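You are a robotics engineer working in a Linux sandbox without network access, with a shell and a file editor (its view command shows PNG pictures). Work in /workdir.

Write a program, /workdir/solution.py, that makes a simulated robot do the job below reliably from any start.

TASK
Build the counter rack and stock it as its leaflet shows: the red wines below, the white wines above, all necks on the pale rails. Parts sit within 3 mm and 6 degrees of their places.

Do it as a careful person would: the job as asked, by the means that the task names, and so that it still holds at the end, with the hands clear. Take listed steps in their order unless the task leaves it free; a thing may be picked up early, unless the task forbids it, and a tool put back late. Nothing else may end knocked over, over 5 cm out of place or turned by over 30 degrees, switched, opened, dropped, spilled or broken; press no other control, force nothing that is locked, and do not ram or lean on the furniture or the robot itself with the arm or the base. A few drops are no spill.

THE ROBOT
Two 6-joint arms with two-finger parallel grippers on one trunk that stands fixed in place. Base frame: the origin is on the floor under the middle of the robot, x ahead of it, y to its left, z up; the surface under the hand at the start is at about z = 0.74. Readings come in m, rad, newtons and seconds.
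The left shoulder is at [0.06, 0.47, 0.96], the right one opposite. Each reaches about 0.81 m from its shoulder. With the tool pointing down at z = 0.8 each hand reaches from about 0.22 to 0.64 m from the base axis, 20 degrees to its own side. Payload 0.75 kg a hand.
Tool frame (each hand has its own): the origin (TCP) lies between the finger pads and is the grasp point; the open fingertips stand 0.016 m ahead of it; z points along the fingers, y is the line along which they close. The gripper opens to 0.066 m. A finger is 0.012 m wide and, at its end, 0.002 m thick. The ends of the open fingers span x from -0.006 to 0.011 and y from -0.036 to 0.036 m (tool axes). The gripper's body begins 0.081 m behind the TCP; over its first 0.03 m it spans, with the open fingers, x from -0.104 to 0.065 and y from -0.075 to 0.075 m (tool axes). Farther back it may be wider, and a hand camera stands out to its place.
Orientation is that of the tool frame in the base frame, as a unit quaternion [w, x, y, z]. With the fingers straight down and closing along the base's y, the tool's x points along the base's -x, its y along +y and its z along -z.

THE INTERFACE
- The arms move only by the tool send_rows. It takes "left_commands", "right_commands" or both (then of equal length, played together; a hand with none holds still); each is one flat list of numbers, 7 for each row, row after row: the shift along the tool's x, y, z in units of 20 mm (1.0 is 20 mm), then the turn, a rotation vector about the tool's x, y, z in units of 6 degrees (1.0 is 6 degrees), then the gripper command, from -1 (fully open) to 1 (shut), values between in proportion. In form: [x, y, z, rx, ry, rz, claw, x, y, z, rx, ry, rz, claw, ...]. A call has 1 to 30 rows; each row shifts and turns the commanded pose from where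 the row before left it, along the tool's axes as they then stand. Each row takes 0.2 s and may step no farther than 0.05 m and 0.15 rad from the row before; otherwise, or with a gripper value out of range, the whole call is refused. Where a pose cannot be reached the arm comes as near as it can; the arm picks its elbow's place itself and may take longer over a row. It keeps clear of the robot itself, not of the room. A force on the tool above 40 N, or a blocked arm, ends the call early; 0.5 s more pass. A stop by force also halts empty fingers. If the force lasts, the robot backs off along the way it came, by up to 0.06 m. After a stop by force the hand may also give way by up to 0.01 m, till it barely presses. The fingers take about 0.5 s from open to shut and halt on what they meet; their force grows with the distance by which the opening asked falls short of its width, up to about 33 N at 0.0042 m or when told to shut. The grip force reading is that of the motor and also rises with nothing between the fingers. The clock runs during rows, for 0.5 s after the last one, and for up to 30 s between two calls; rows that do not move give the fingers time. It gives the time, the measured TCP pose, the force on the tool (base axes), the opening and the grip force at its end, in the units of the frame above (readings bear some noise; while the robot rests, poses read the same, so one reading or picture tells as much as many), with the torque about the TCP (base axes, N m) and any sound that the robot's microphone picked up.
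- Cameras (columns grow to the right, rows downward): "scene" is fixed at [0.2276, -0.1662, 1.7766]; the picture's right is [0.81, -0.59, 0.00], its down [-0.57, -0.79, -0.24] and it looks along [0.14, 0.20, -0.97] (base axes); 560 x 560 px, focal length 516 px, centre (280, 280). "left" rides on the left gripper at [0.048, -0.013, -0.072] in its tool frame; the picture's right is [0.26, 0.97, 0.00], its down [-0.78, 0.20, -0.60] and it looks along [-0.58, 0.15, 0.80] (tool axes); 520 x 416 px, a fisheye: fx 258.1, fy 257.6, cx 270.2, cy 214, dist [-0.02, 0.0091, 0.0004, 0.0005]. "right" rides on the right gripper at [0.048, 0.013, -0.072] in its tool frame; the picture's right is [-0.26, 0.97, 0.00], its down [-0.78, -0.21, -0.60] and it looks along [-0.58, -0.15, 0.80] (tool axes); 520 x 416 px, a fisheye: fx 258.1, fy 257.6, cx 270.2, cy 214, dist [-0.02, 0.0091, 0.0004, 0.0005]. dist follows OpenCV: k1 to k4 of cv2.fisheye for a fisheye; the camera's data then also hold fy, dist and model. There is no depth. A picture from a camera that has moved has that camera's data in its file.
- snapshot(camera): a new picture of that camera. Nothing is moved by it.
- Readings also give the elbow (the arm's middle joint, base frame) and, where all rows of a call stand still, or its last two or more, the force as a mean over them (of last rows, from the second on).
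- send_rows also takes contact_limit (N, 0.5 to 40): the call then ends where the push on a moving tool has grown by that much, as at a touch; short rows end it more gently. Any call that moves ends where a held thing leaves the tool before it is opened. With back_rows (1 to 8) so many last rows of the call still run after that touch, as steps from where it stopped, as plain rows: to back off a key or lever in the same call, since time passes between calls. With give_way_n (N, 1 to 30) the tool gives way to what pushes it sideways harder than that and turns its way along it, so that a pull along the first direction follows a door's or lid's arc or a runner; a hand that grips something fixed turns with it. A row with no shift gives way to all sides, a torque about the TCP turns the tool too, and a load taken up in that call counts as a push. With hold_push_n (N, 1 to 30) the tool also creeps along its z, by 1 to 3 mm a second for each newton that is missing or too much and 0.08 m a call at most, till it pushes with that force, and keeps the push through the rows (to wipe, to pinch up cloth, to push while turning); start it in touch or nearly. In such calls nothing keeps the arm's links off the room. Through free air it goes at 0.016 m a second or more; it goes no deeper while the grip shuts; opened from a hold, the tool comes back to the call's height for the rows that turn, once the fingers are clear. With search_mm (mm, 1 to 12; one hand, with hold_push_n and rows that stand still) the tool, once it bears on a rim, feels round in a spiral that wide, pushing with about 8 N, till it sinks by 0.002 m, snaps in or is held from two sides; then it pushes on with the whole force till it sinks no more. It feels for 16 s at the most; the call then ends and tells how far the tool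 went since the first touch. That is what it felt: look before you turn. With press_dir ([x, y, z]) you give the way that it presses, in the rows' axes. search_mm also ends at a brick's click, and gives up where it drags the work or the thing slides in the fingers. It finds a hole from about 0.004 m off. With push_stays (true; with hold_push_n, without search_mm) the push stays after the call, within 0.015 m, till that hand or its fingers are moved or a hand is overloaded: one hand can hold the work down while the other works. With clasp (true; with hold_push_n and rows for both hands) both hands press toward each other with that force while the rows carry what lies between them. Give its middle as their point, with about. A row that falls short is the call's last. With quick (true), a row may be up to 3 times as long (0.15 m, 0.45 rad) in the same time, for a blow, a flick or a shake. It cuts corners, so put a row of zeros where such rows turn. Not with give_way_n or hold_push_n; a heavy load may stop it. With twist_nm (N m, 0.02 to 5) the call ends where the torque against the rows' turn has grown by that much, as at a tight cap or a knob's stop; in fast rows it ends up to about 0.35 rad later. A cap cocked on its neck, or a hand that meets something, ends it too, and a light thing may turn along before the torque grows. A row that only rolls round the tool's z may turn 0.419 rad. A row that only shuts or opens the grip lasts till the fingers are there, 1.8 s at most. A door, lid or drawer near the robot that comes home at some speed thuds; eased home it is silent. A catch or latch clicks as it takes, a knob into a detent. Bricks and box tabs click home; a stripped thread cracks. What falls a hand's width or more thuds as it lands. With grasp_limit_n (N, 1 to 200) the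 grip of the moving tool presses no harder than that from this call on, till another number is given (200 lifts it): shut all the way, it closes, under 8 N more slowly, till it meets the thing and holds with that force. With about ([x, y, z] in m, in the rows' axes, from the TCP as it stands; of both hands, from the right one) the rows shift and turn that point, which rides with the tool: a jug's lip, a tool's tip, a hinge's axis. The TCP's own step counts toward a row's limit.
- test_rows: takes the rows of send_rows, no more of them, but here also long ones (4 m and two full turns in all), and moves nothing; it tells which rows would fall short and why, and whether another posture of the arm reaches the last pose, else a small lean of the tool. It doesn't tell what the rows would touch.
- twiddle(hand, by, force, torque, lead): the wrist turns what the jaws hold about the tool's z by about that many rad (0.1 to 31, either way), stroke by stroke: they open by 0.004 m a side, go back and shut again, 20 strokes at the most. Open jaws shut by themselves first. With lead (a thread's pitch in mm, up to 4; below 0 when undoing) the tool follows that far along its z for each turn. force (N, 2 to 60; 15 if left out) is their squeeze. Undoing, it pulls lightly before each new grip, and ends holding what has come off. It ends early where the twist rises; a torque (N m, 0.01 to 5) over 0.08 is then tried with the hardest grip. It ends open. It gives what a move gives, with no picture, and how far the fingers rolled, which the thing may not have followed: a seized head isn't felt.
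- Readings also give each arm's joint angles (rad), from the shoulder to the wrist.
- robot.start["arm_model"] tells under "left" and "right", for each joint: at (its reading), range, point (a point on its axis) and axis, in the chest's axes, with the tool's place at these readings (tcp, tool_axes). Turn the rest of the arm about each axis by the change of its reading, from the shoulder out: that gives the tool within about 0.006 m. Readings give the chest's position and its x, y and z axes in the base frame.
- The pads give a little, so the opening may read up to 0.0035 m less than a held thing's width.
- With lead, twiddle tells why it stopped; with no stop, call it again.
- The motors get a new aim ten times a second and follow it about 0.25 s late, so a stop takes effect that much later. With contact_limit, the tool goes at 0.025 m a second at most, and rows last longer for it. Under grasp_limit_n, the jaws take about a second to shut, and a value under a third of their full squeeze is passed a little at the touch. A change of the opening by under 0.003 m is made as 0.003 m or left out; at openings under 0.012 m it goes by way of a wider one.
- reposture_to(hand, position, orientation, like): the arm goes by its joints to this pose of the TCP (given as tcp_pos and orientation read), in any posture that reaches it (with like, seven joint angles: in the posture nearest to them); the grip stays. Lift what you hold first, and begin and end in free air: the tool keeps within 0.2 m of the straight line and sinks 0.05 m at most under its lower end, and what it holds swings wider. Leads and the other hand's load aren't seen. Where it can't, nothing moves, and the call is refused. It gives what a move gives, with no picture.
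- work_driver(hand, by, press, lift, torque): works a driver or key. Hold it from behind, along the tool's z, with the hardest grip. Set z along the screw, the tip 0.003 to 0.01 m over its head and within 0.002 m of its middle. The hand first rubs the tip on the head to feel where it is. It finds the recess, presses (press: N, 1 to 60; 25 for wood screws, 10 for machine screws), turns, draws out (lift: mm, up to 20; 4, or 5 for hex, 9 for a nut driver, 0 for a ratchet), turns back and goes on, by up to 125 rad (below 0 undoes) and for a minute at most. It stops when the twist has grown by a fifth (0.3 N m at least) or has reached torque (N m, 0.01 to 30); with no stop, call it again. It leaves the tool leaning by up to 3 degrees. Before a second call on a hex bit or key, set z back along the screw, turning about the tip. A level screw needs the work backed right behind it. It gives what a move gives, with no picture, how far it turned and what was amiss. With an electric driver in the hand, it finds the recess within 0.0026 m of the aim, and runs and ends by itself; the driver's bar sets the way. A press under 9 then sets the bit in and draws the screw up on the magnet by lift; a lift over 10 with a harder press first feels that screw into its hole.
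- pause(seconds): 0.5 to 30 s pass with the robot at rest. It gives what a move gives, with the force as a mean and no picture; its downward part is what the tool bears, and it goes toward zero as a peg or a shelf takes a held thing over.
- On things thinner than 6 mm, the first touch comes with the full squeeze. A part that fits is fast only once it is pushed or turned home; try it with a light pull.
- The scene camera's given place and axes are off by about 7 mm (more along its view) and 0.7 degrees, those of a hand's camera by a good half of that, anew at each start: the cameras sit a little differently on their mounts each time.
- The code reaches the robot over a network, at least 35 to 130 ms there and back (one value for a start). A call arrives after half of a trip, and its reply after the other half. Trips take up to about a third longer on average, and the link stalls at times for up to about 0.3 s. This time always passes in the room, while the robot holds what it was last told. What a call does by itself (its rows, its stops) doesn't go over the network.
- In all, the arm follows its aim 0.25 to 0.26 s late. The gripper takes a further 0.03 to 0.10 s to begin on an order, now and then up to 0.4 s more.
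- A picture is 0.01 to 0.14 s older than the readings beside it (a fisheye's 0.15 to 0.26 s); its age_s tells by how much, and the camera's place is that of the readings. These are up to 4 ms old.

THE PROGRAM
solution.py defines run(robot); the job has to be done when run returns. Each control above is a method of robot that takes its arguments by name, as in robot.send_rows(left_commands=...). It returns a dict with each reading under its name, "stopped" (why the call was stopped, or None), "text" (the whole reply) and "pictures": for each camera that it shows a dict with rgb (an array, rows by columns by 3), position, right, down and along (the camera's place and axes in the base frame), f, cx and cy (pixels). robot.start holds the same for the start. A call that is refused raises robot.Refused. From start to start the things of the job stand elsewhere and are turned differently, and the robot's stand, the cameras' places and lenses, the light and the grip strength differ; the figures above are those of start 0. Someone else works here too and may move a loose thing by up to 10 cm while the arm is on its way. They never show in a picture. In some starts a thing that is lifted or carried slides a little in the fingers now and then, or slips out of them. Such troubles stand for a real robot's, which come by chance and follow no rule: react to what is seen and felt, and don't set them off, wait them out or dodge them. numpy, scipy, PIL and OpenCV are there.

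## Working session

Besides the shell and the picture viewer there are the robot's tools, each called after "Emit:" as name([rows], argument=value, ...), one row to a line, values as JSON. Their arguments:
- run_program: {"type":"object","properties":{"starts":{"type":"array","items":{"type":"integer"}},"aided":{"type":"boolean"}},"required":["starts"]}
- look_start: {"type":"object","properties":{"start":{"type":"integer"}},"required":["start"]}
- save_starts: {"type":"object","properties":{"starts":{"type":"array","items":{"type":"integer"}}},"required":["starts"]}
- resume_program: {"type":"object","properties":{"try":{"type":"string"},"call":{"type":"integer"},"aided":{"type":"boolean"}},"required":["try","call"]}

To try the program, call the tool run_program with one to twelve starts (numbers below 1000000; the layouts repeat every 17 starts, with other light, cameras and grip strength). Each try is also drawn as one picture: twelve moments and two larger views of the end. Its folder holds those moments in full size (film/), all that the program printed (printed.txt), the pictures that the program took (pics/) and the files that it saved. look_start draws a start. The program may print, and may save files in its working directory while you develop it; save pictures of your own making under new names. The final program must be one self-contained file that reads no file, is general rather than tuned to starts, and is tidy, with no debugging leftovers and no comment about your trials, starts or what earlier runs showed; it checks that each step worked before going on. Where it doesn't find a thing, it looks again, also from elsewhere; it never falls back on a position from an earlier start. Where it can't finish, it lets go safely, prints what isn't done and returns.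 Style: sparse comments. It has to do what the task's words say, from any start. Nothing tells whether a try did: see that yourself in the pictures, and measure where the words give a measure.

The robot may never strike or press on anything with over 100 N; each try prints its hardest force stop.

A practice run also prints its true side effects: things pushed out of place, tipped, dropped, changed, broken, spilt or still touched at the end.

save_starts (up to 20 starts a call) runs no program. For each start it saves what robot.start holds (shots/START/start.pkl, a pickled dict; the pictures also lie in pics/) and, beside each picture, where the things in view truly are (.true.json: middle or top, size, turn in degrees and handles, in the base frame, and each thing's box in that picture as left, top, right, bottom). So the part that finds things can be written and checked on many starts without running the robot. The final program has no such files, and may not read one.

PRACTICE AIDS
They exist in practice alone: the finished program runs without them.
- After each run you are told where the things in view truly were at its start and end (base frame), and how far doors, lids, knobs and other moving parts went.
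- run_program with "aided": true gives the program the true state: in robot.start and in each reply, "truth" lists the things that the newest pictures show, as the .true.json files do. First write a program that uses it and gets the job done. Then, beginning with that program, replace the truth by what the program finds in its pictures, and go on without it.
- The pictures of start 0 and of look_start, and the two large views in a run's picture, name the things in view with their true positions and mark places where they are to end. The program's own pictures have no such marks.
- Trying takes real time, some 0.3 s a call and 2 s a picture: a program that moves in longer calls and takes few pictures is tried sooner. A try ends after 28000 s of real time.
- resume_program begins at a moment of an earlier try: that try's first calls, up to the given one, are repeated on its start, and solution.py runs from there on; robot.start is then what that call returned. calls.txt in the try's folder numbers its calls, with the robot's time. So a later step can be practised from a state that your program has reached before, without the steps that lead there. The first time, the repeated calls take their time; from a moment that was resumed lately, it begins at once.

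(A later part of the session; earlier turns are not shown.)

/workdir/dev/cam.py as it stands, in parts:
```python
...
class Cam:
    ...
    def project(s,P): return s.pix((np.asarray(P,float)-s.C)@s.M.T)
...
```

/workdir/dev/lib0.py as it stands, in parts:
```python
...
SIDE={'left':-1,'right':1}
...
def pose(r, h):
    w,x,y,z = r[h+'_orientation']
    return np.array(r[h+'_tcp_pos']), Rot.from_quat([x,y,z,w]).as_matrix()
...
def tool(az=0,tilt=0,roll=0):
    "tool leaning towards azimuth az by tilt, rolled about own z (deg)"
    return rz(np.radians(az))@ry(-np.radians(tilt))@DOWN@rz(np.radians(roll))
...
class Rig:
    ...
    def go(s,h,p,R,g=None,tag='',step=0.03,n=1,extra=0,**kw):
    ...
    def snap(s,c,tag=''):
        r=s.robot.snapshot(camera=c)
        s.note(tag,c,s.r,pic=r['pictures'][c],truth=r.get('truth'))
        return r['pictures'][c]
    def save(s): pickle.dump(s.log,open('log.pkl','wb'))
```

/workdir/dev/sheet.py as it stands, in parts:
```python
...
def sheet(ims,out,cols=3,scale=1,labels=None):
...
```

View /workdir/v/a.png

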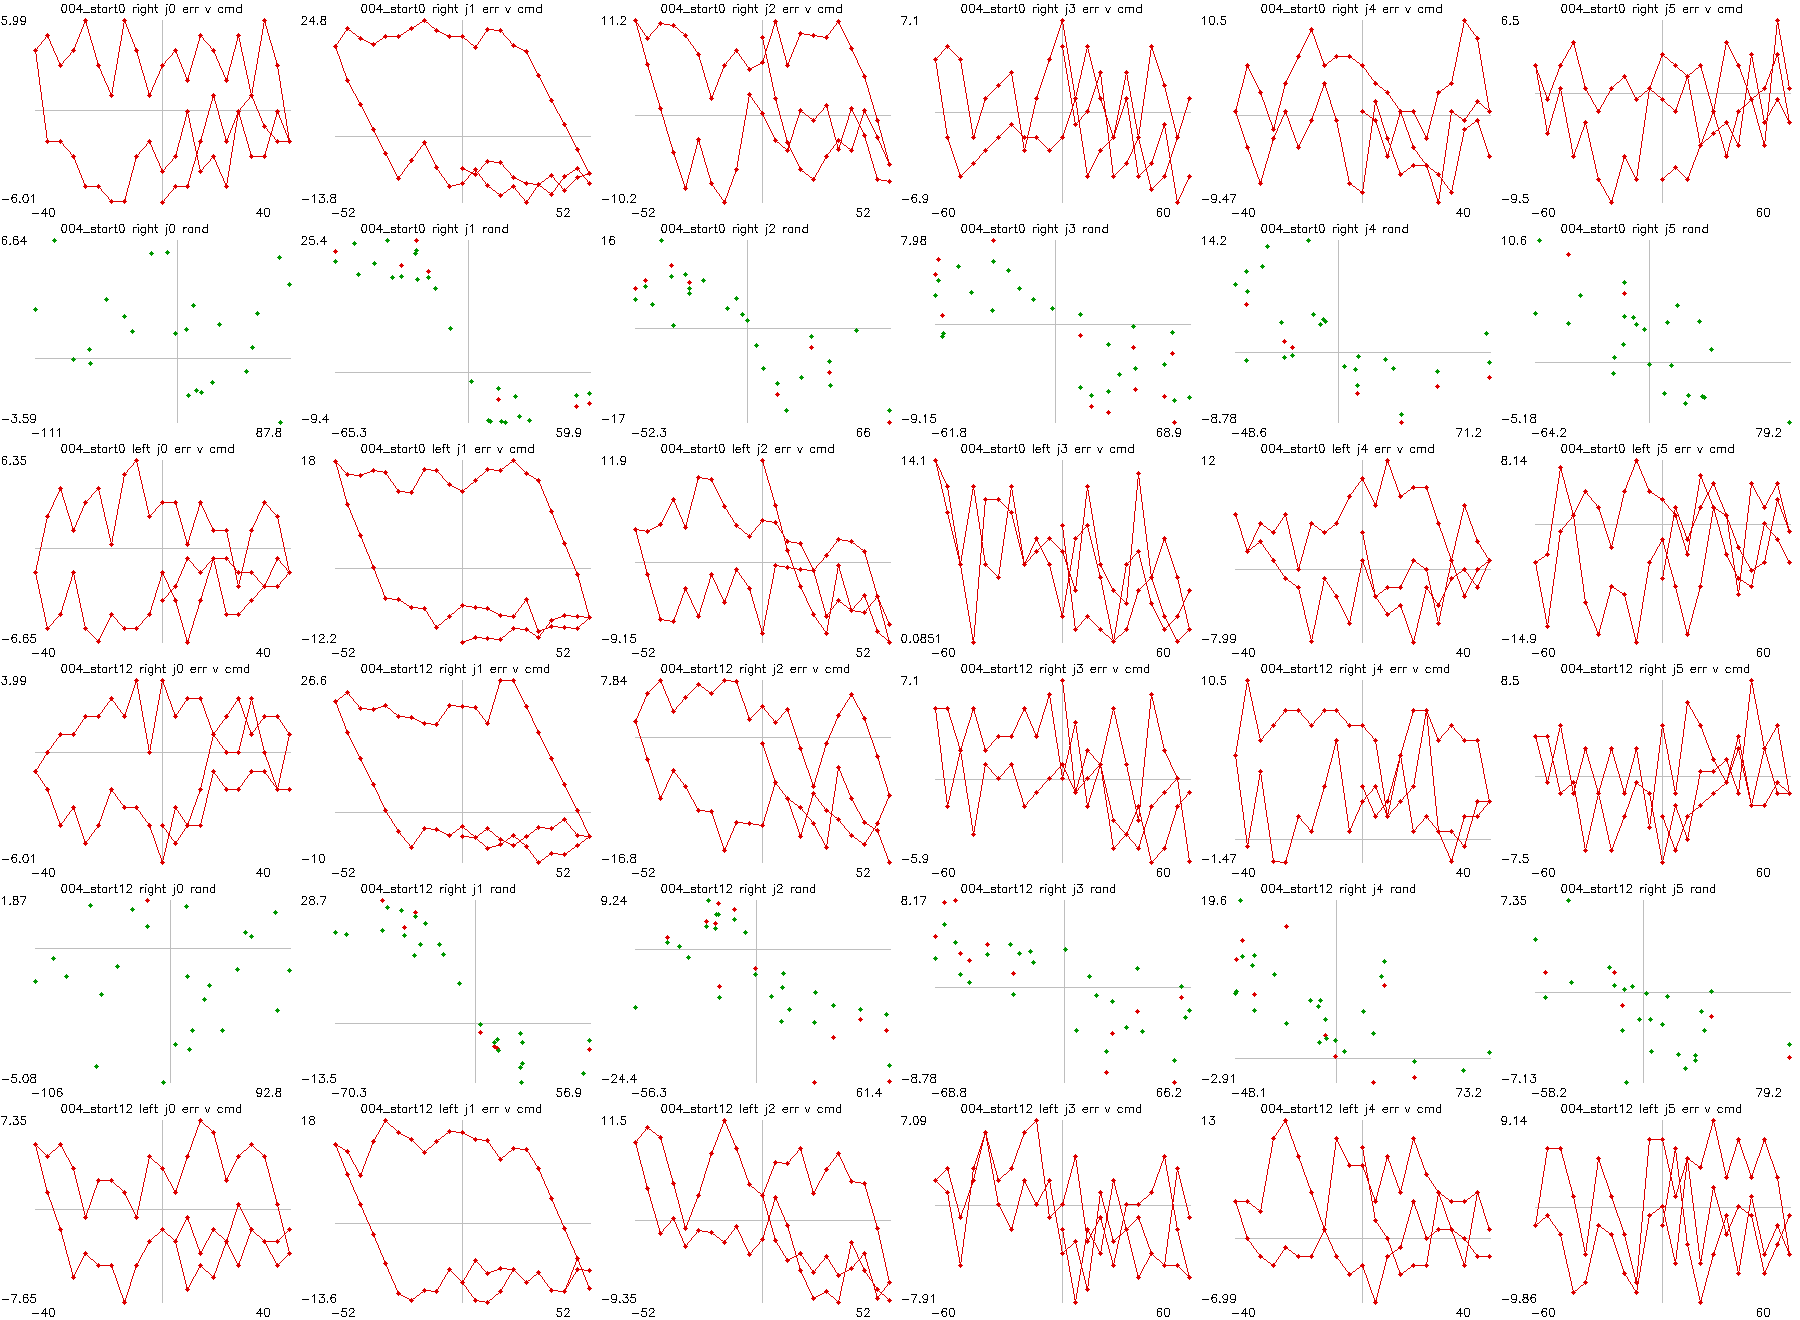

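```bash
cd /workdir; cat > dev/t4.py <<'EOF'
import sys;sys.path.insert(0,'dev')
from lib0 import *;from cam import *;from sheet import sheet
ims=[]
for s in range(17):
    d=pickle.load(open(f'shots/{s}/start.pkl','rb'))
    for h in ('left','right'):
        c=Cam(d['pictures'][h]);p,R=pose(d,h)
        if s<5: print(s,h,R.T@(c.C-p),(c.M@R).ravel().round(3),c.f,c.c,c.k)
        if h=='right' and s<12:
            im=(255*(c.rgb/255.)**0.55).astype(np.uint8)
            for y in (-0.033,0.033):
                for x in (-0.006,0.011):
                    u=c.project(p+R@[x,y,0.016]);cv2.circle(im,tuple(u.round().astype(int)),2,(255,0,0),-1)
            ims.append(im[100:,:])
sheet(ims,'v/a.png',4,0.9)
EOF
python3 dev/t4.py
```

```text
0 left [ 0.0483 -0.0128 -0.0723] [ 0.256  0.967 -0.001 -0.774  0.205 -0.599 -0.579  0.154  0.801] [258.1 257.6] [270.2 214. ] [-0.02    0.0091  0.0004  0.0005]
0 right [ 0.0467  0.012  -0.0729] [-0.255  0.967  0.    -0.775 -0.204 -0.598 -0.578 -0.153  0.802] [258.1 257.6] [270.2 214. ] [-0.02    0.0091  0.0004  0.0005]
1 left [ 0.048  -0.013  -0.0724] [ 0.256  0.967 -0.    -0.777  0.205 -0.595 -0.575  0.153  0.804] [258.1 257.6] [270.2 214. ] [-0.02    0.0091  0.0004  0.0005]
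1 right [ 0.0473  0.0119 -0.073 ] [-0.255  0.967  0.002 -0.776 -0.204 -0.597 -0.577 -0.154  0.802] [258.1 257.6] [270.2 214. ] [-0.02    0.0091  0.0004  0.0005]
2 left [ 0.0482 -0.0127 -0.0726] [ 0.256  0.967 -0.    -0.776  0.205 -0.596 -0.577  0.152  0.803] [258.1 257.6] [270.2 214. ] [-0.02    0.0091  0.0004  0.0005]
2 right [ 0.0469  0.0118 -0.0731] [-0.256  0.967  0.    -0.776 -0.205 -0.597 -0.577 -0.153  0.802] [258.1 257.6] [270.2 214. ] [-0.02    0.0091  0.0004  0.0005]
3 left [ 0.0479 -0.0131 -0.0721] [ 0.257  0.966  0.001 -0.775  0.206 -0.598 -0.578  0.153  0.802] [258.1 257.6] [270.2 214. ] [-0.02    0.0091  0.0004  0.0005]
3 right [ 0.0472  0.012  -0.0729] [-0.257  0.966 -0.    -0.774 -0.206 -0.598 -0.578 -0.153  0.801] [258.1 257.6] [270.2 214. ] [-0.02    0.0091  0.0004  0.0005]
4 left [ 0.0484 -0.0132 -0.0725] [ 0.257  0.966 -0.001 -0.776  0.206 -0.596 -0.576  0.154  0.803] [258.1 257.6] [270.2 214. ] [-0.02    0.0091  0.0004  0.0005]
4 right [ 0.0472  0.0119 -0.0729] [-0.255  0.967  0.001 -0.776 -0.204 -0.596 -0.576 -0.153  0.803] [258.1 257.6] [270.2 214. ] [-0.02    0.0091  0.0004  0.0005]
```

View /workdir/v/a.png

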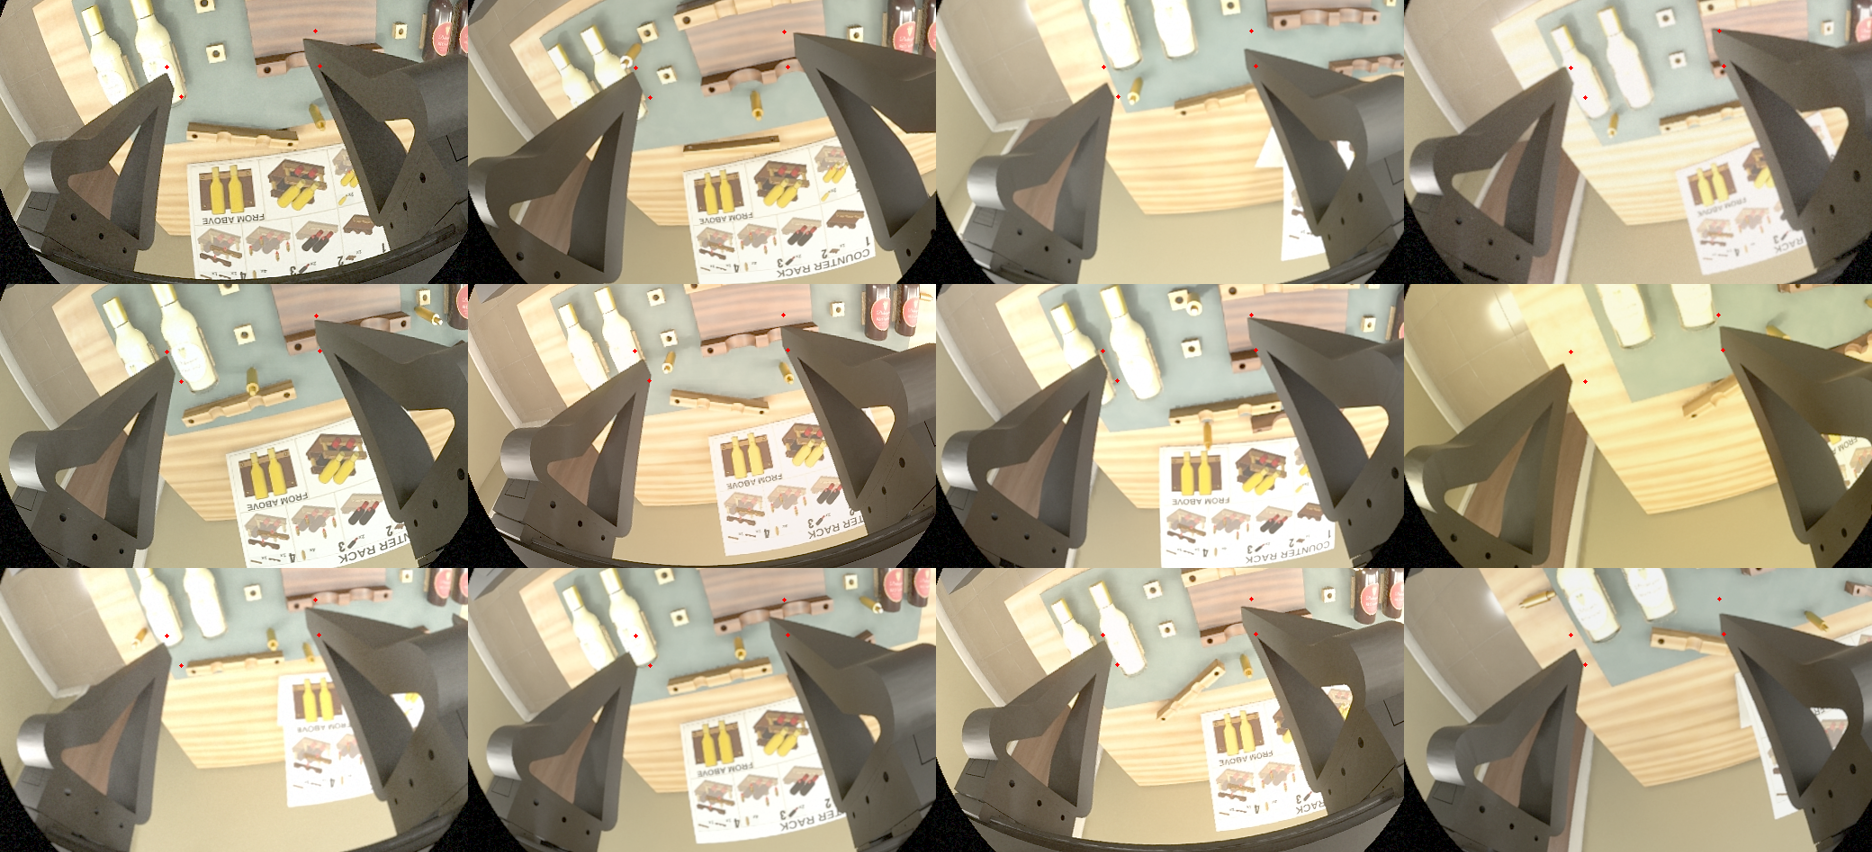

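```bash
cd /workdir; cat > solution.py <<'EOF'
import sys; sys.path.insert(0,'/workdir/dev')
from lib0 import *
def run(robot):
    g=Rig(robot)
    try:
        g.go('left',[0.4,0.45,1.0],tool(0,0)); g.go('right',[0.35,-0.3,1.0],tool(0,0))
        for h in SIDE:
            for gg in (-1,-0.55,0,0.45,1):
                g.go(h,*g.cmd[h],g=gg,extra=4); g.snap(h,'grip'); print(gg,g.r[h+'_grip_width'])
            g.go(h,*g.cmd[h],g=-1,extra=3)
        g.go('right',[0.35,-0.1,1.0],tool(0,0))
        g.go('left',[0.35,0.14,1.0],tool(-90,35))
        for roll in (0,45,90,-45,-90,-135,-180):
            g.go('right',[0.35,-0.1,1.0],tool(0,0,roll),extra=2); g.snap('left','side%d'%roll)
    finally: g.save()
EOF
```

```text
(no output)
```

Emit:
run_program(starts=[1,5], aided=true)

```text
start 1: the program ran to its end; ended at 50 s after 40 calls; force stops 0; side effects: none; picture: runs/005_start1/film.png
truly, at the start (base frame, m): brass rack post middle [0.494, 0.045, 0.785], turned -85.0 degrees; brass rack post middle [0.525, -0.128, 0.785], turned 118.0 degrees; brass rack post middle [0.391, 0.293, 0.775], turned -27.0 degrees; brass rack post middle [0.386, -0.287, 0.785], turned 99.0 degrees; pale neck rail middle [0.658, -0.201, 0.751], turned -96.0 degrees; dark body rail middle [0.56, 0.118, 0.764], turned -96.0 degrees; sealed red quarter bottle middle [0.415, 0.145, 0.775], turned 90.0 degrees; sealed red quarter bottle middle [0.415, 0.233, 0.775], turned 90.0 degrees; sealed white quarter bottle middle [0.415, -0.345, 0.775], turned 90.0 degrees; sealed white quarter bottle middle [0.415, -0.433, 0.775], turned 90.0 degrees; bottle rack base middle [0.419, -0.1, 0.77], turned -90.0 degrees; counter rack work board middle [0.459, -0.1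, 0.751], turned -90.0 degrees
truly, at the end (base frame, m): brass rack post middle [0.494, 0.045, 0.785], turned -85.0 degrees; brass rack post middle [0.525, -0.128, 0.785], turned 118.0 degrees; brass rack post middle [0.391, 0.293, 0.775], turned -27.0 degrees; brass rack post middle [0.386, -0.287, 0.785], turned 99.0 degrees; pale neck rail middle [0.658, -0.201, 0.751], turned -96.0 degrees; dark body rail middle [0.56, 0.118, 0.764], turned -96.0 degrees; sealed red quarter bottle middle [0.415, 0.145, 0.775], turned 90.0 degrees; sealed red quarter bottle middle [0.415, 0.233, 0.775], turned 90.0 degrees; sealed white quarter bottle middle [0.415, -0.345, 0.775], turned 90.0 degrees; sealed white quarter bottle middle [0.415, -0.433, 0.775], turned 90.0 degrees; bottle rack base middle [0.419, -0.1, 0.77], turned -90.0 degrees; counter rack work board middle [0.459, -0.1, 0.751], turned -90.0 degrees
-1 0.0661
-0.55 0.0511
0 0.0329
0.45 0.0178
1 0.0
-1 0.0661
-0.55 0.0511
0 0.0329
0.45 0.0178
1 0.0

start 5: the program ran to its end; ended at 52 s after 40 calls; force stops 0; side effects: none; picture: runs/005_start5/film.png
truly, at the start (base frame, m): brass rack post middle [0.386, 0.321, 0.749], turned 173.0 degrees; brass rack post middle [0.499, -0.061, 0.785], turned -108.0 degrees; brass rack post middle [0.476, 0.047, 0.785], turned 136.0 degrees; brass rack post middle [0.433, -0.265, 0.785], turned -105.0 degrees; pale neck rail middle [0.56, -0.198, 0.764], turned -112.0 degrees; dark body rail middle [0.532, 0.188, 0.764], turned 75.0 degrees; sealed red quarter bottle middle [0.365, 0.145, 0.775], turned 90.0 degrees; sealed red quarter bottle middle [0.365, 0.233, 0.775], turned 90.0 degrees; sealed white quarter bottle middle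 [0.365, -0.345, 0.775], turned 90.0 degrees; sealed white quarter bottle middle [0.365, -0.433, 0.775], turned 90.0 degrees; bottle rack base middle [0.369, -0.1, 0.77], turned -90.0 degrees; counter rack work board middle [0.409, -0.1, 0.751], turned -90.0 degrees
truly, at the end (base frame, m): brass rack post middle [0.386, 0.321, 0.749], turned 173.0 degrees; brass rack post middle [0.499, -0.061, 0.785], turned -108.0 degrees; brass rack post middle [0.476, 0.047, 0.785], turned 136.0 degrees; brass rack post middle [0.433, -0.265, 0.785], turned -105.0 degrees; pale neck rail middle [0.56, -0.198, 0.764], turned -112.0 degrees; dark body rail middle [0.532, 0.188, 0.764], turned 75.0 degrees; sealed red quarter bottle middle [0.365, 0.145, 0.775], turned 90.0 degrees; sealed red quarter bottle middle [0.365, 0.233, 0.775], turned 90.0 degrees; sealed white quarter bottle middle [0.365, -0.345, 0.775], turned 90.0 degrees; sealed white quarter bottle middle [0.365, -0.433, 0.775], turned 90.0 degrees; bottle rack base middle [0.369, -0.1, 0.77], turned -90.0 degrees; counter rack work board middle [0.409, -0.1, 0.751], turned -90.0 degrees; counter rack leaflet middle [0.754, -0.034, 0.873], turned -86.0 degrees
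-1 0.066
-0.55 0.051
0 0.033
0.45 0.0179
1 0.0
-1 0.066
-0.55 0.051
0 0.033
0.45 0.0179
1 0.0
```

```bash
cd /workdir; cat > dev/t5.py <<'EOF'
import sys;sys.path.insert(0,'dev')
from lib0 import *;from cam import *;from sheet import sheet
L=[e for e in pickle.load(open('runs/005_start1/log.pkl','rb')) if 'pic' in e]
ims=[]
for e in [L[i] for i in (10,12,14,16)]:
    c=Cam(e['pic']);p,R=pose(e['r'],'right')
    res=0.0005
    X,Z=np.meshgrid(np.arange(-0.11,0.13,res),np.arange(0.24,-0.04,-res))
    uv=c.project(np.stack([X+p[0],X*0+p[1],Z+p[2]],-1)).astype(np.float32)
    o=cv2.remap(c.rgb,uv[...,0],uv[...,1],cv2.INTER_CUBIC);o=(255*(o/255.)**0.55).astype(np.uint8)
    for k in range(-10,13,2):
        for m in range(-2,24,2): cv2.circle(o,(int((k/100+0.11)/res),int((0.24-m/100)/res)),2 if k and m else 3,(255,0,0) if k and m else (0,0,255),-1)
    ims.append(o)
sheet(ims,'v/a.png',4,1,[L[i]['tag'] for i in (10,12,14,16)])
sheet([(255*(L[i]['pic']['rgb']/255.)**0.55).astype(np.uint8) for i in (5,7)],'v/b.png',2,1.9)
EOF
python3 dev/t5.py
```

```text
(no output)
```

View /workdir/v/a.png

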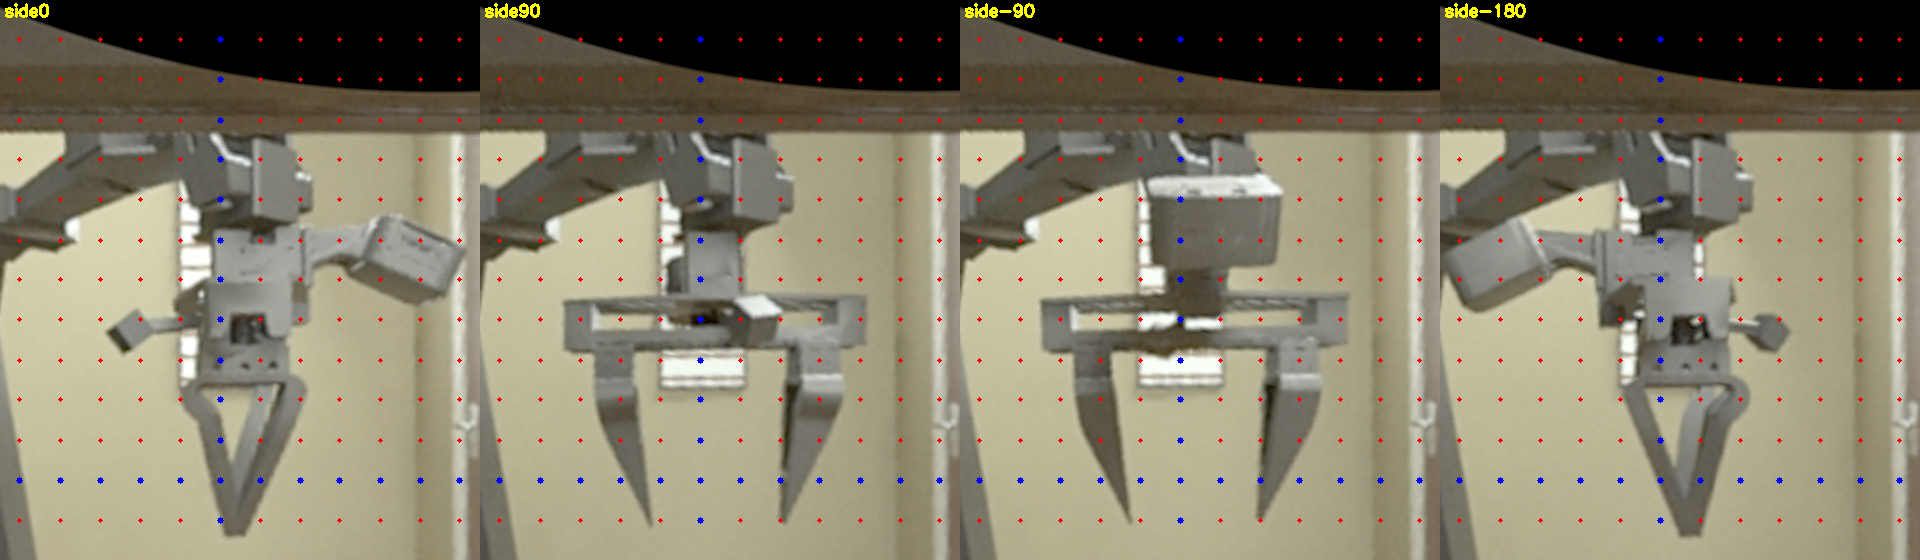

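View /workdir/v/b.png

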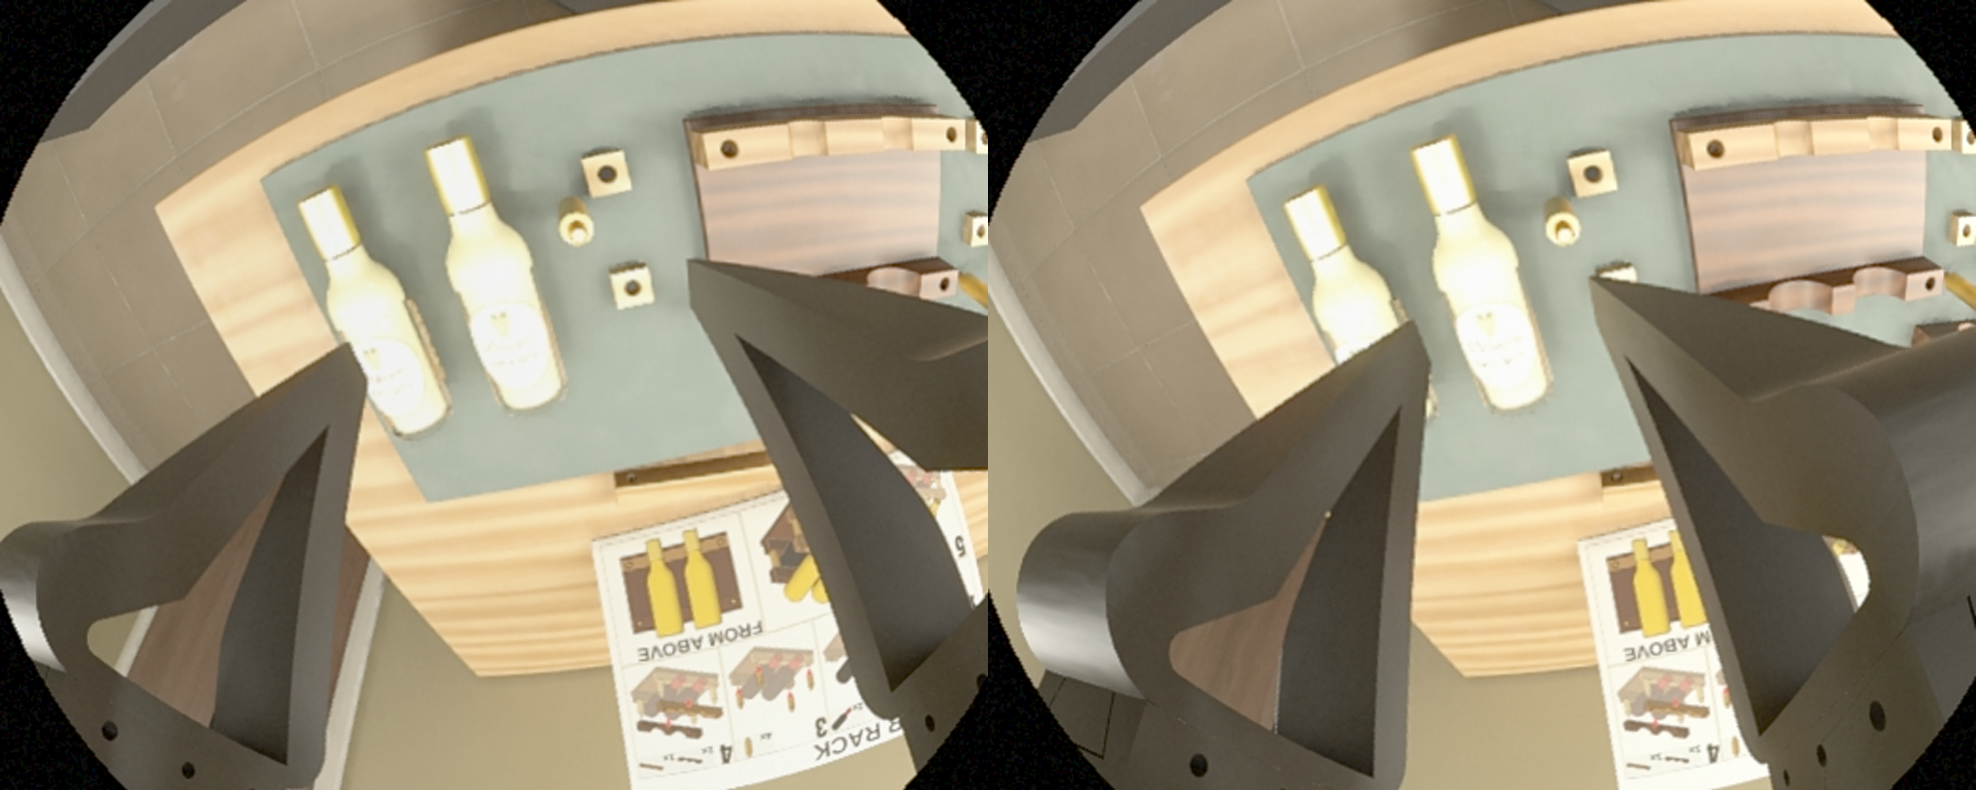

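```bash
cd /workdir; python3 -c "
import cv2
a=cv2.imread('runs/004_start12/film.png');print(a.shape)
"
```

```text
(1000, 1280, 3)
```

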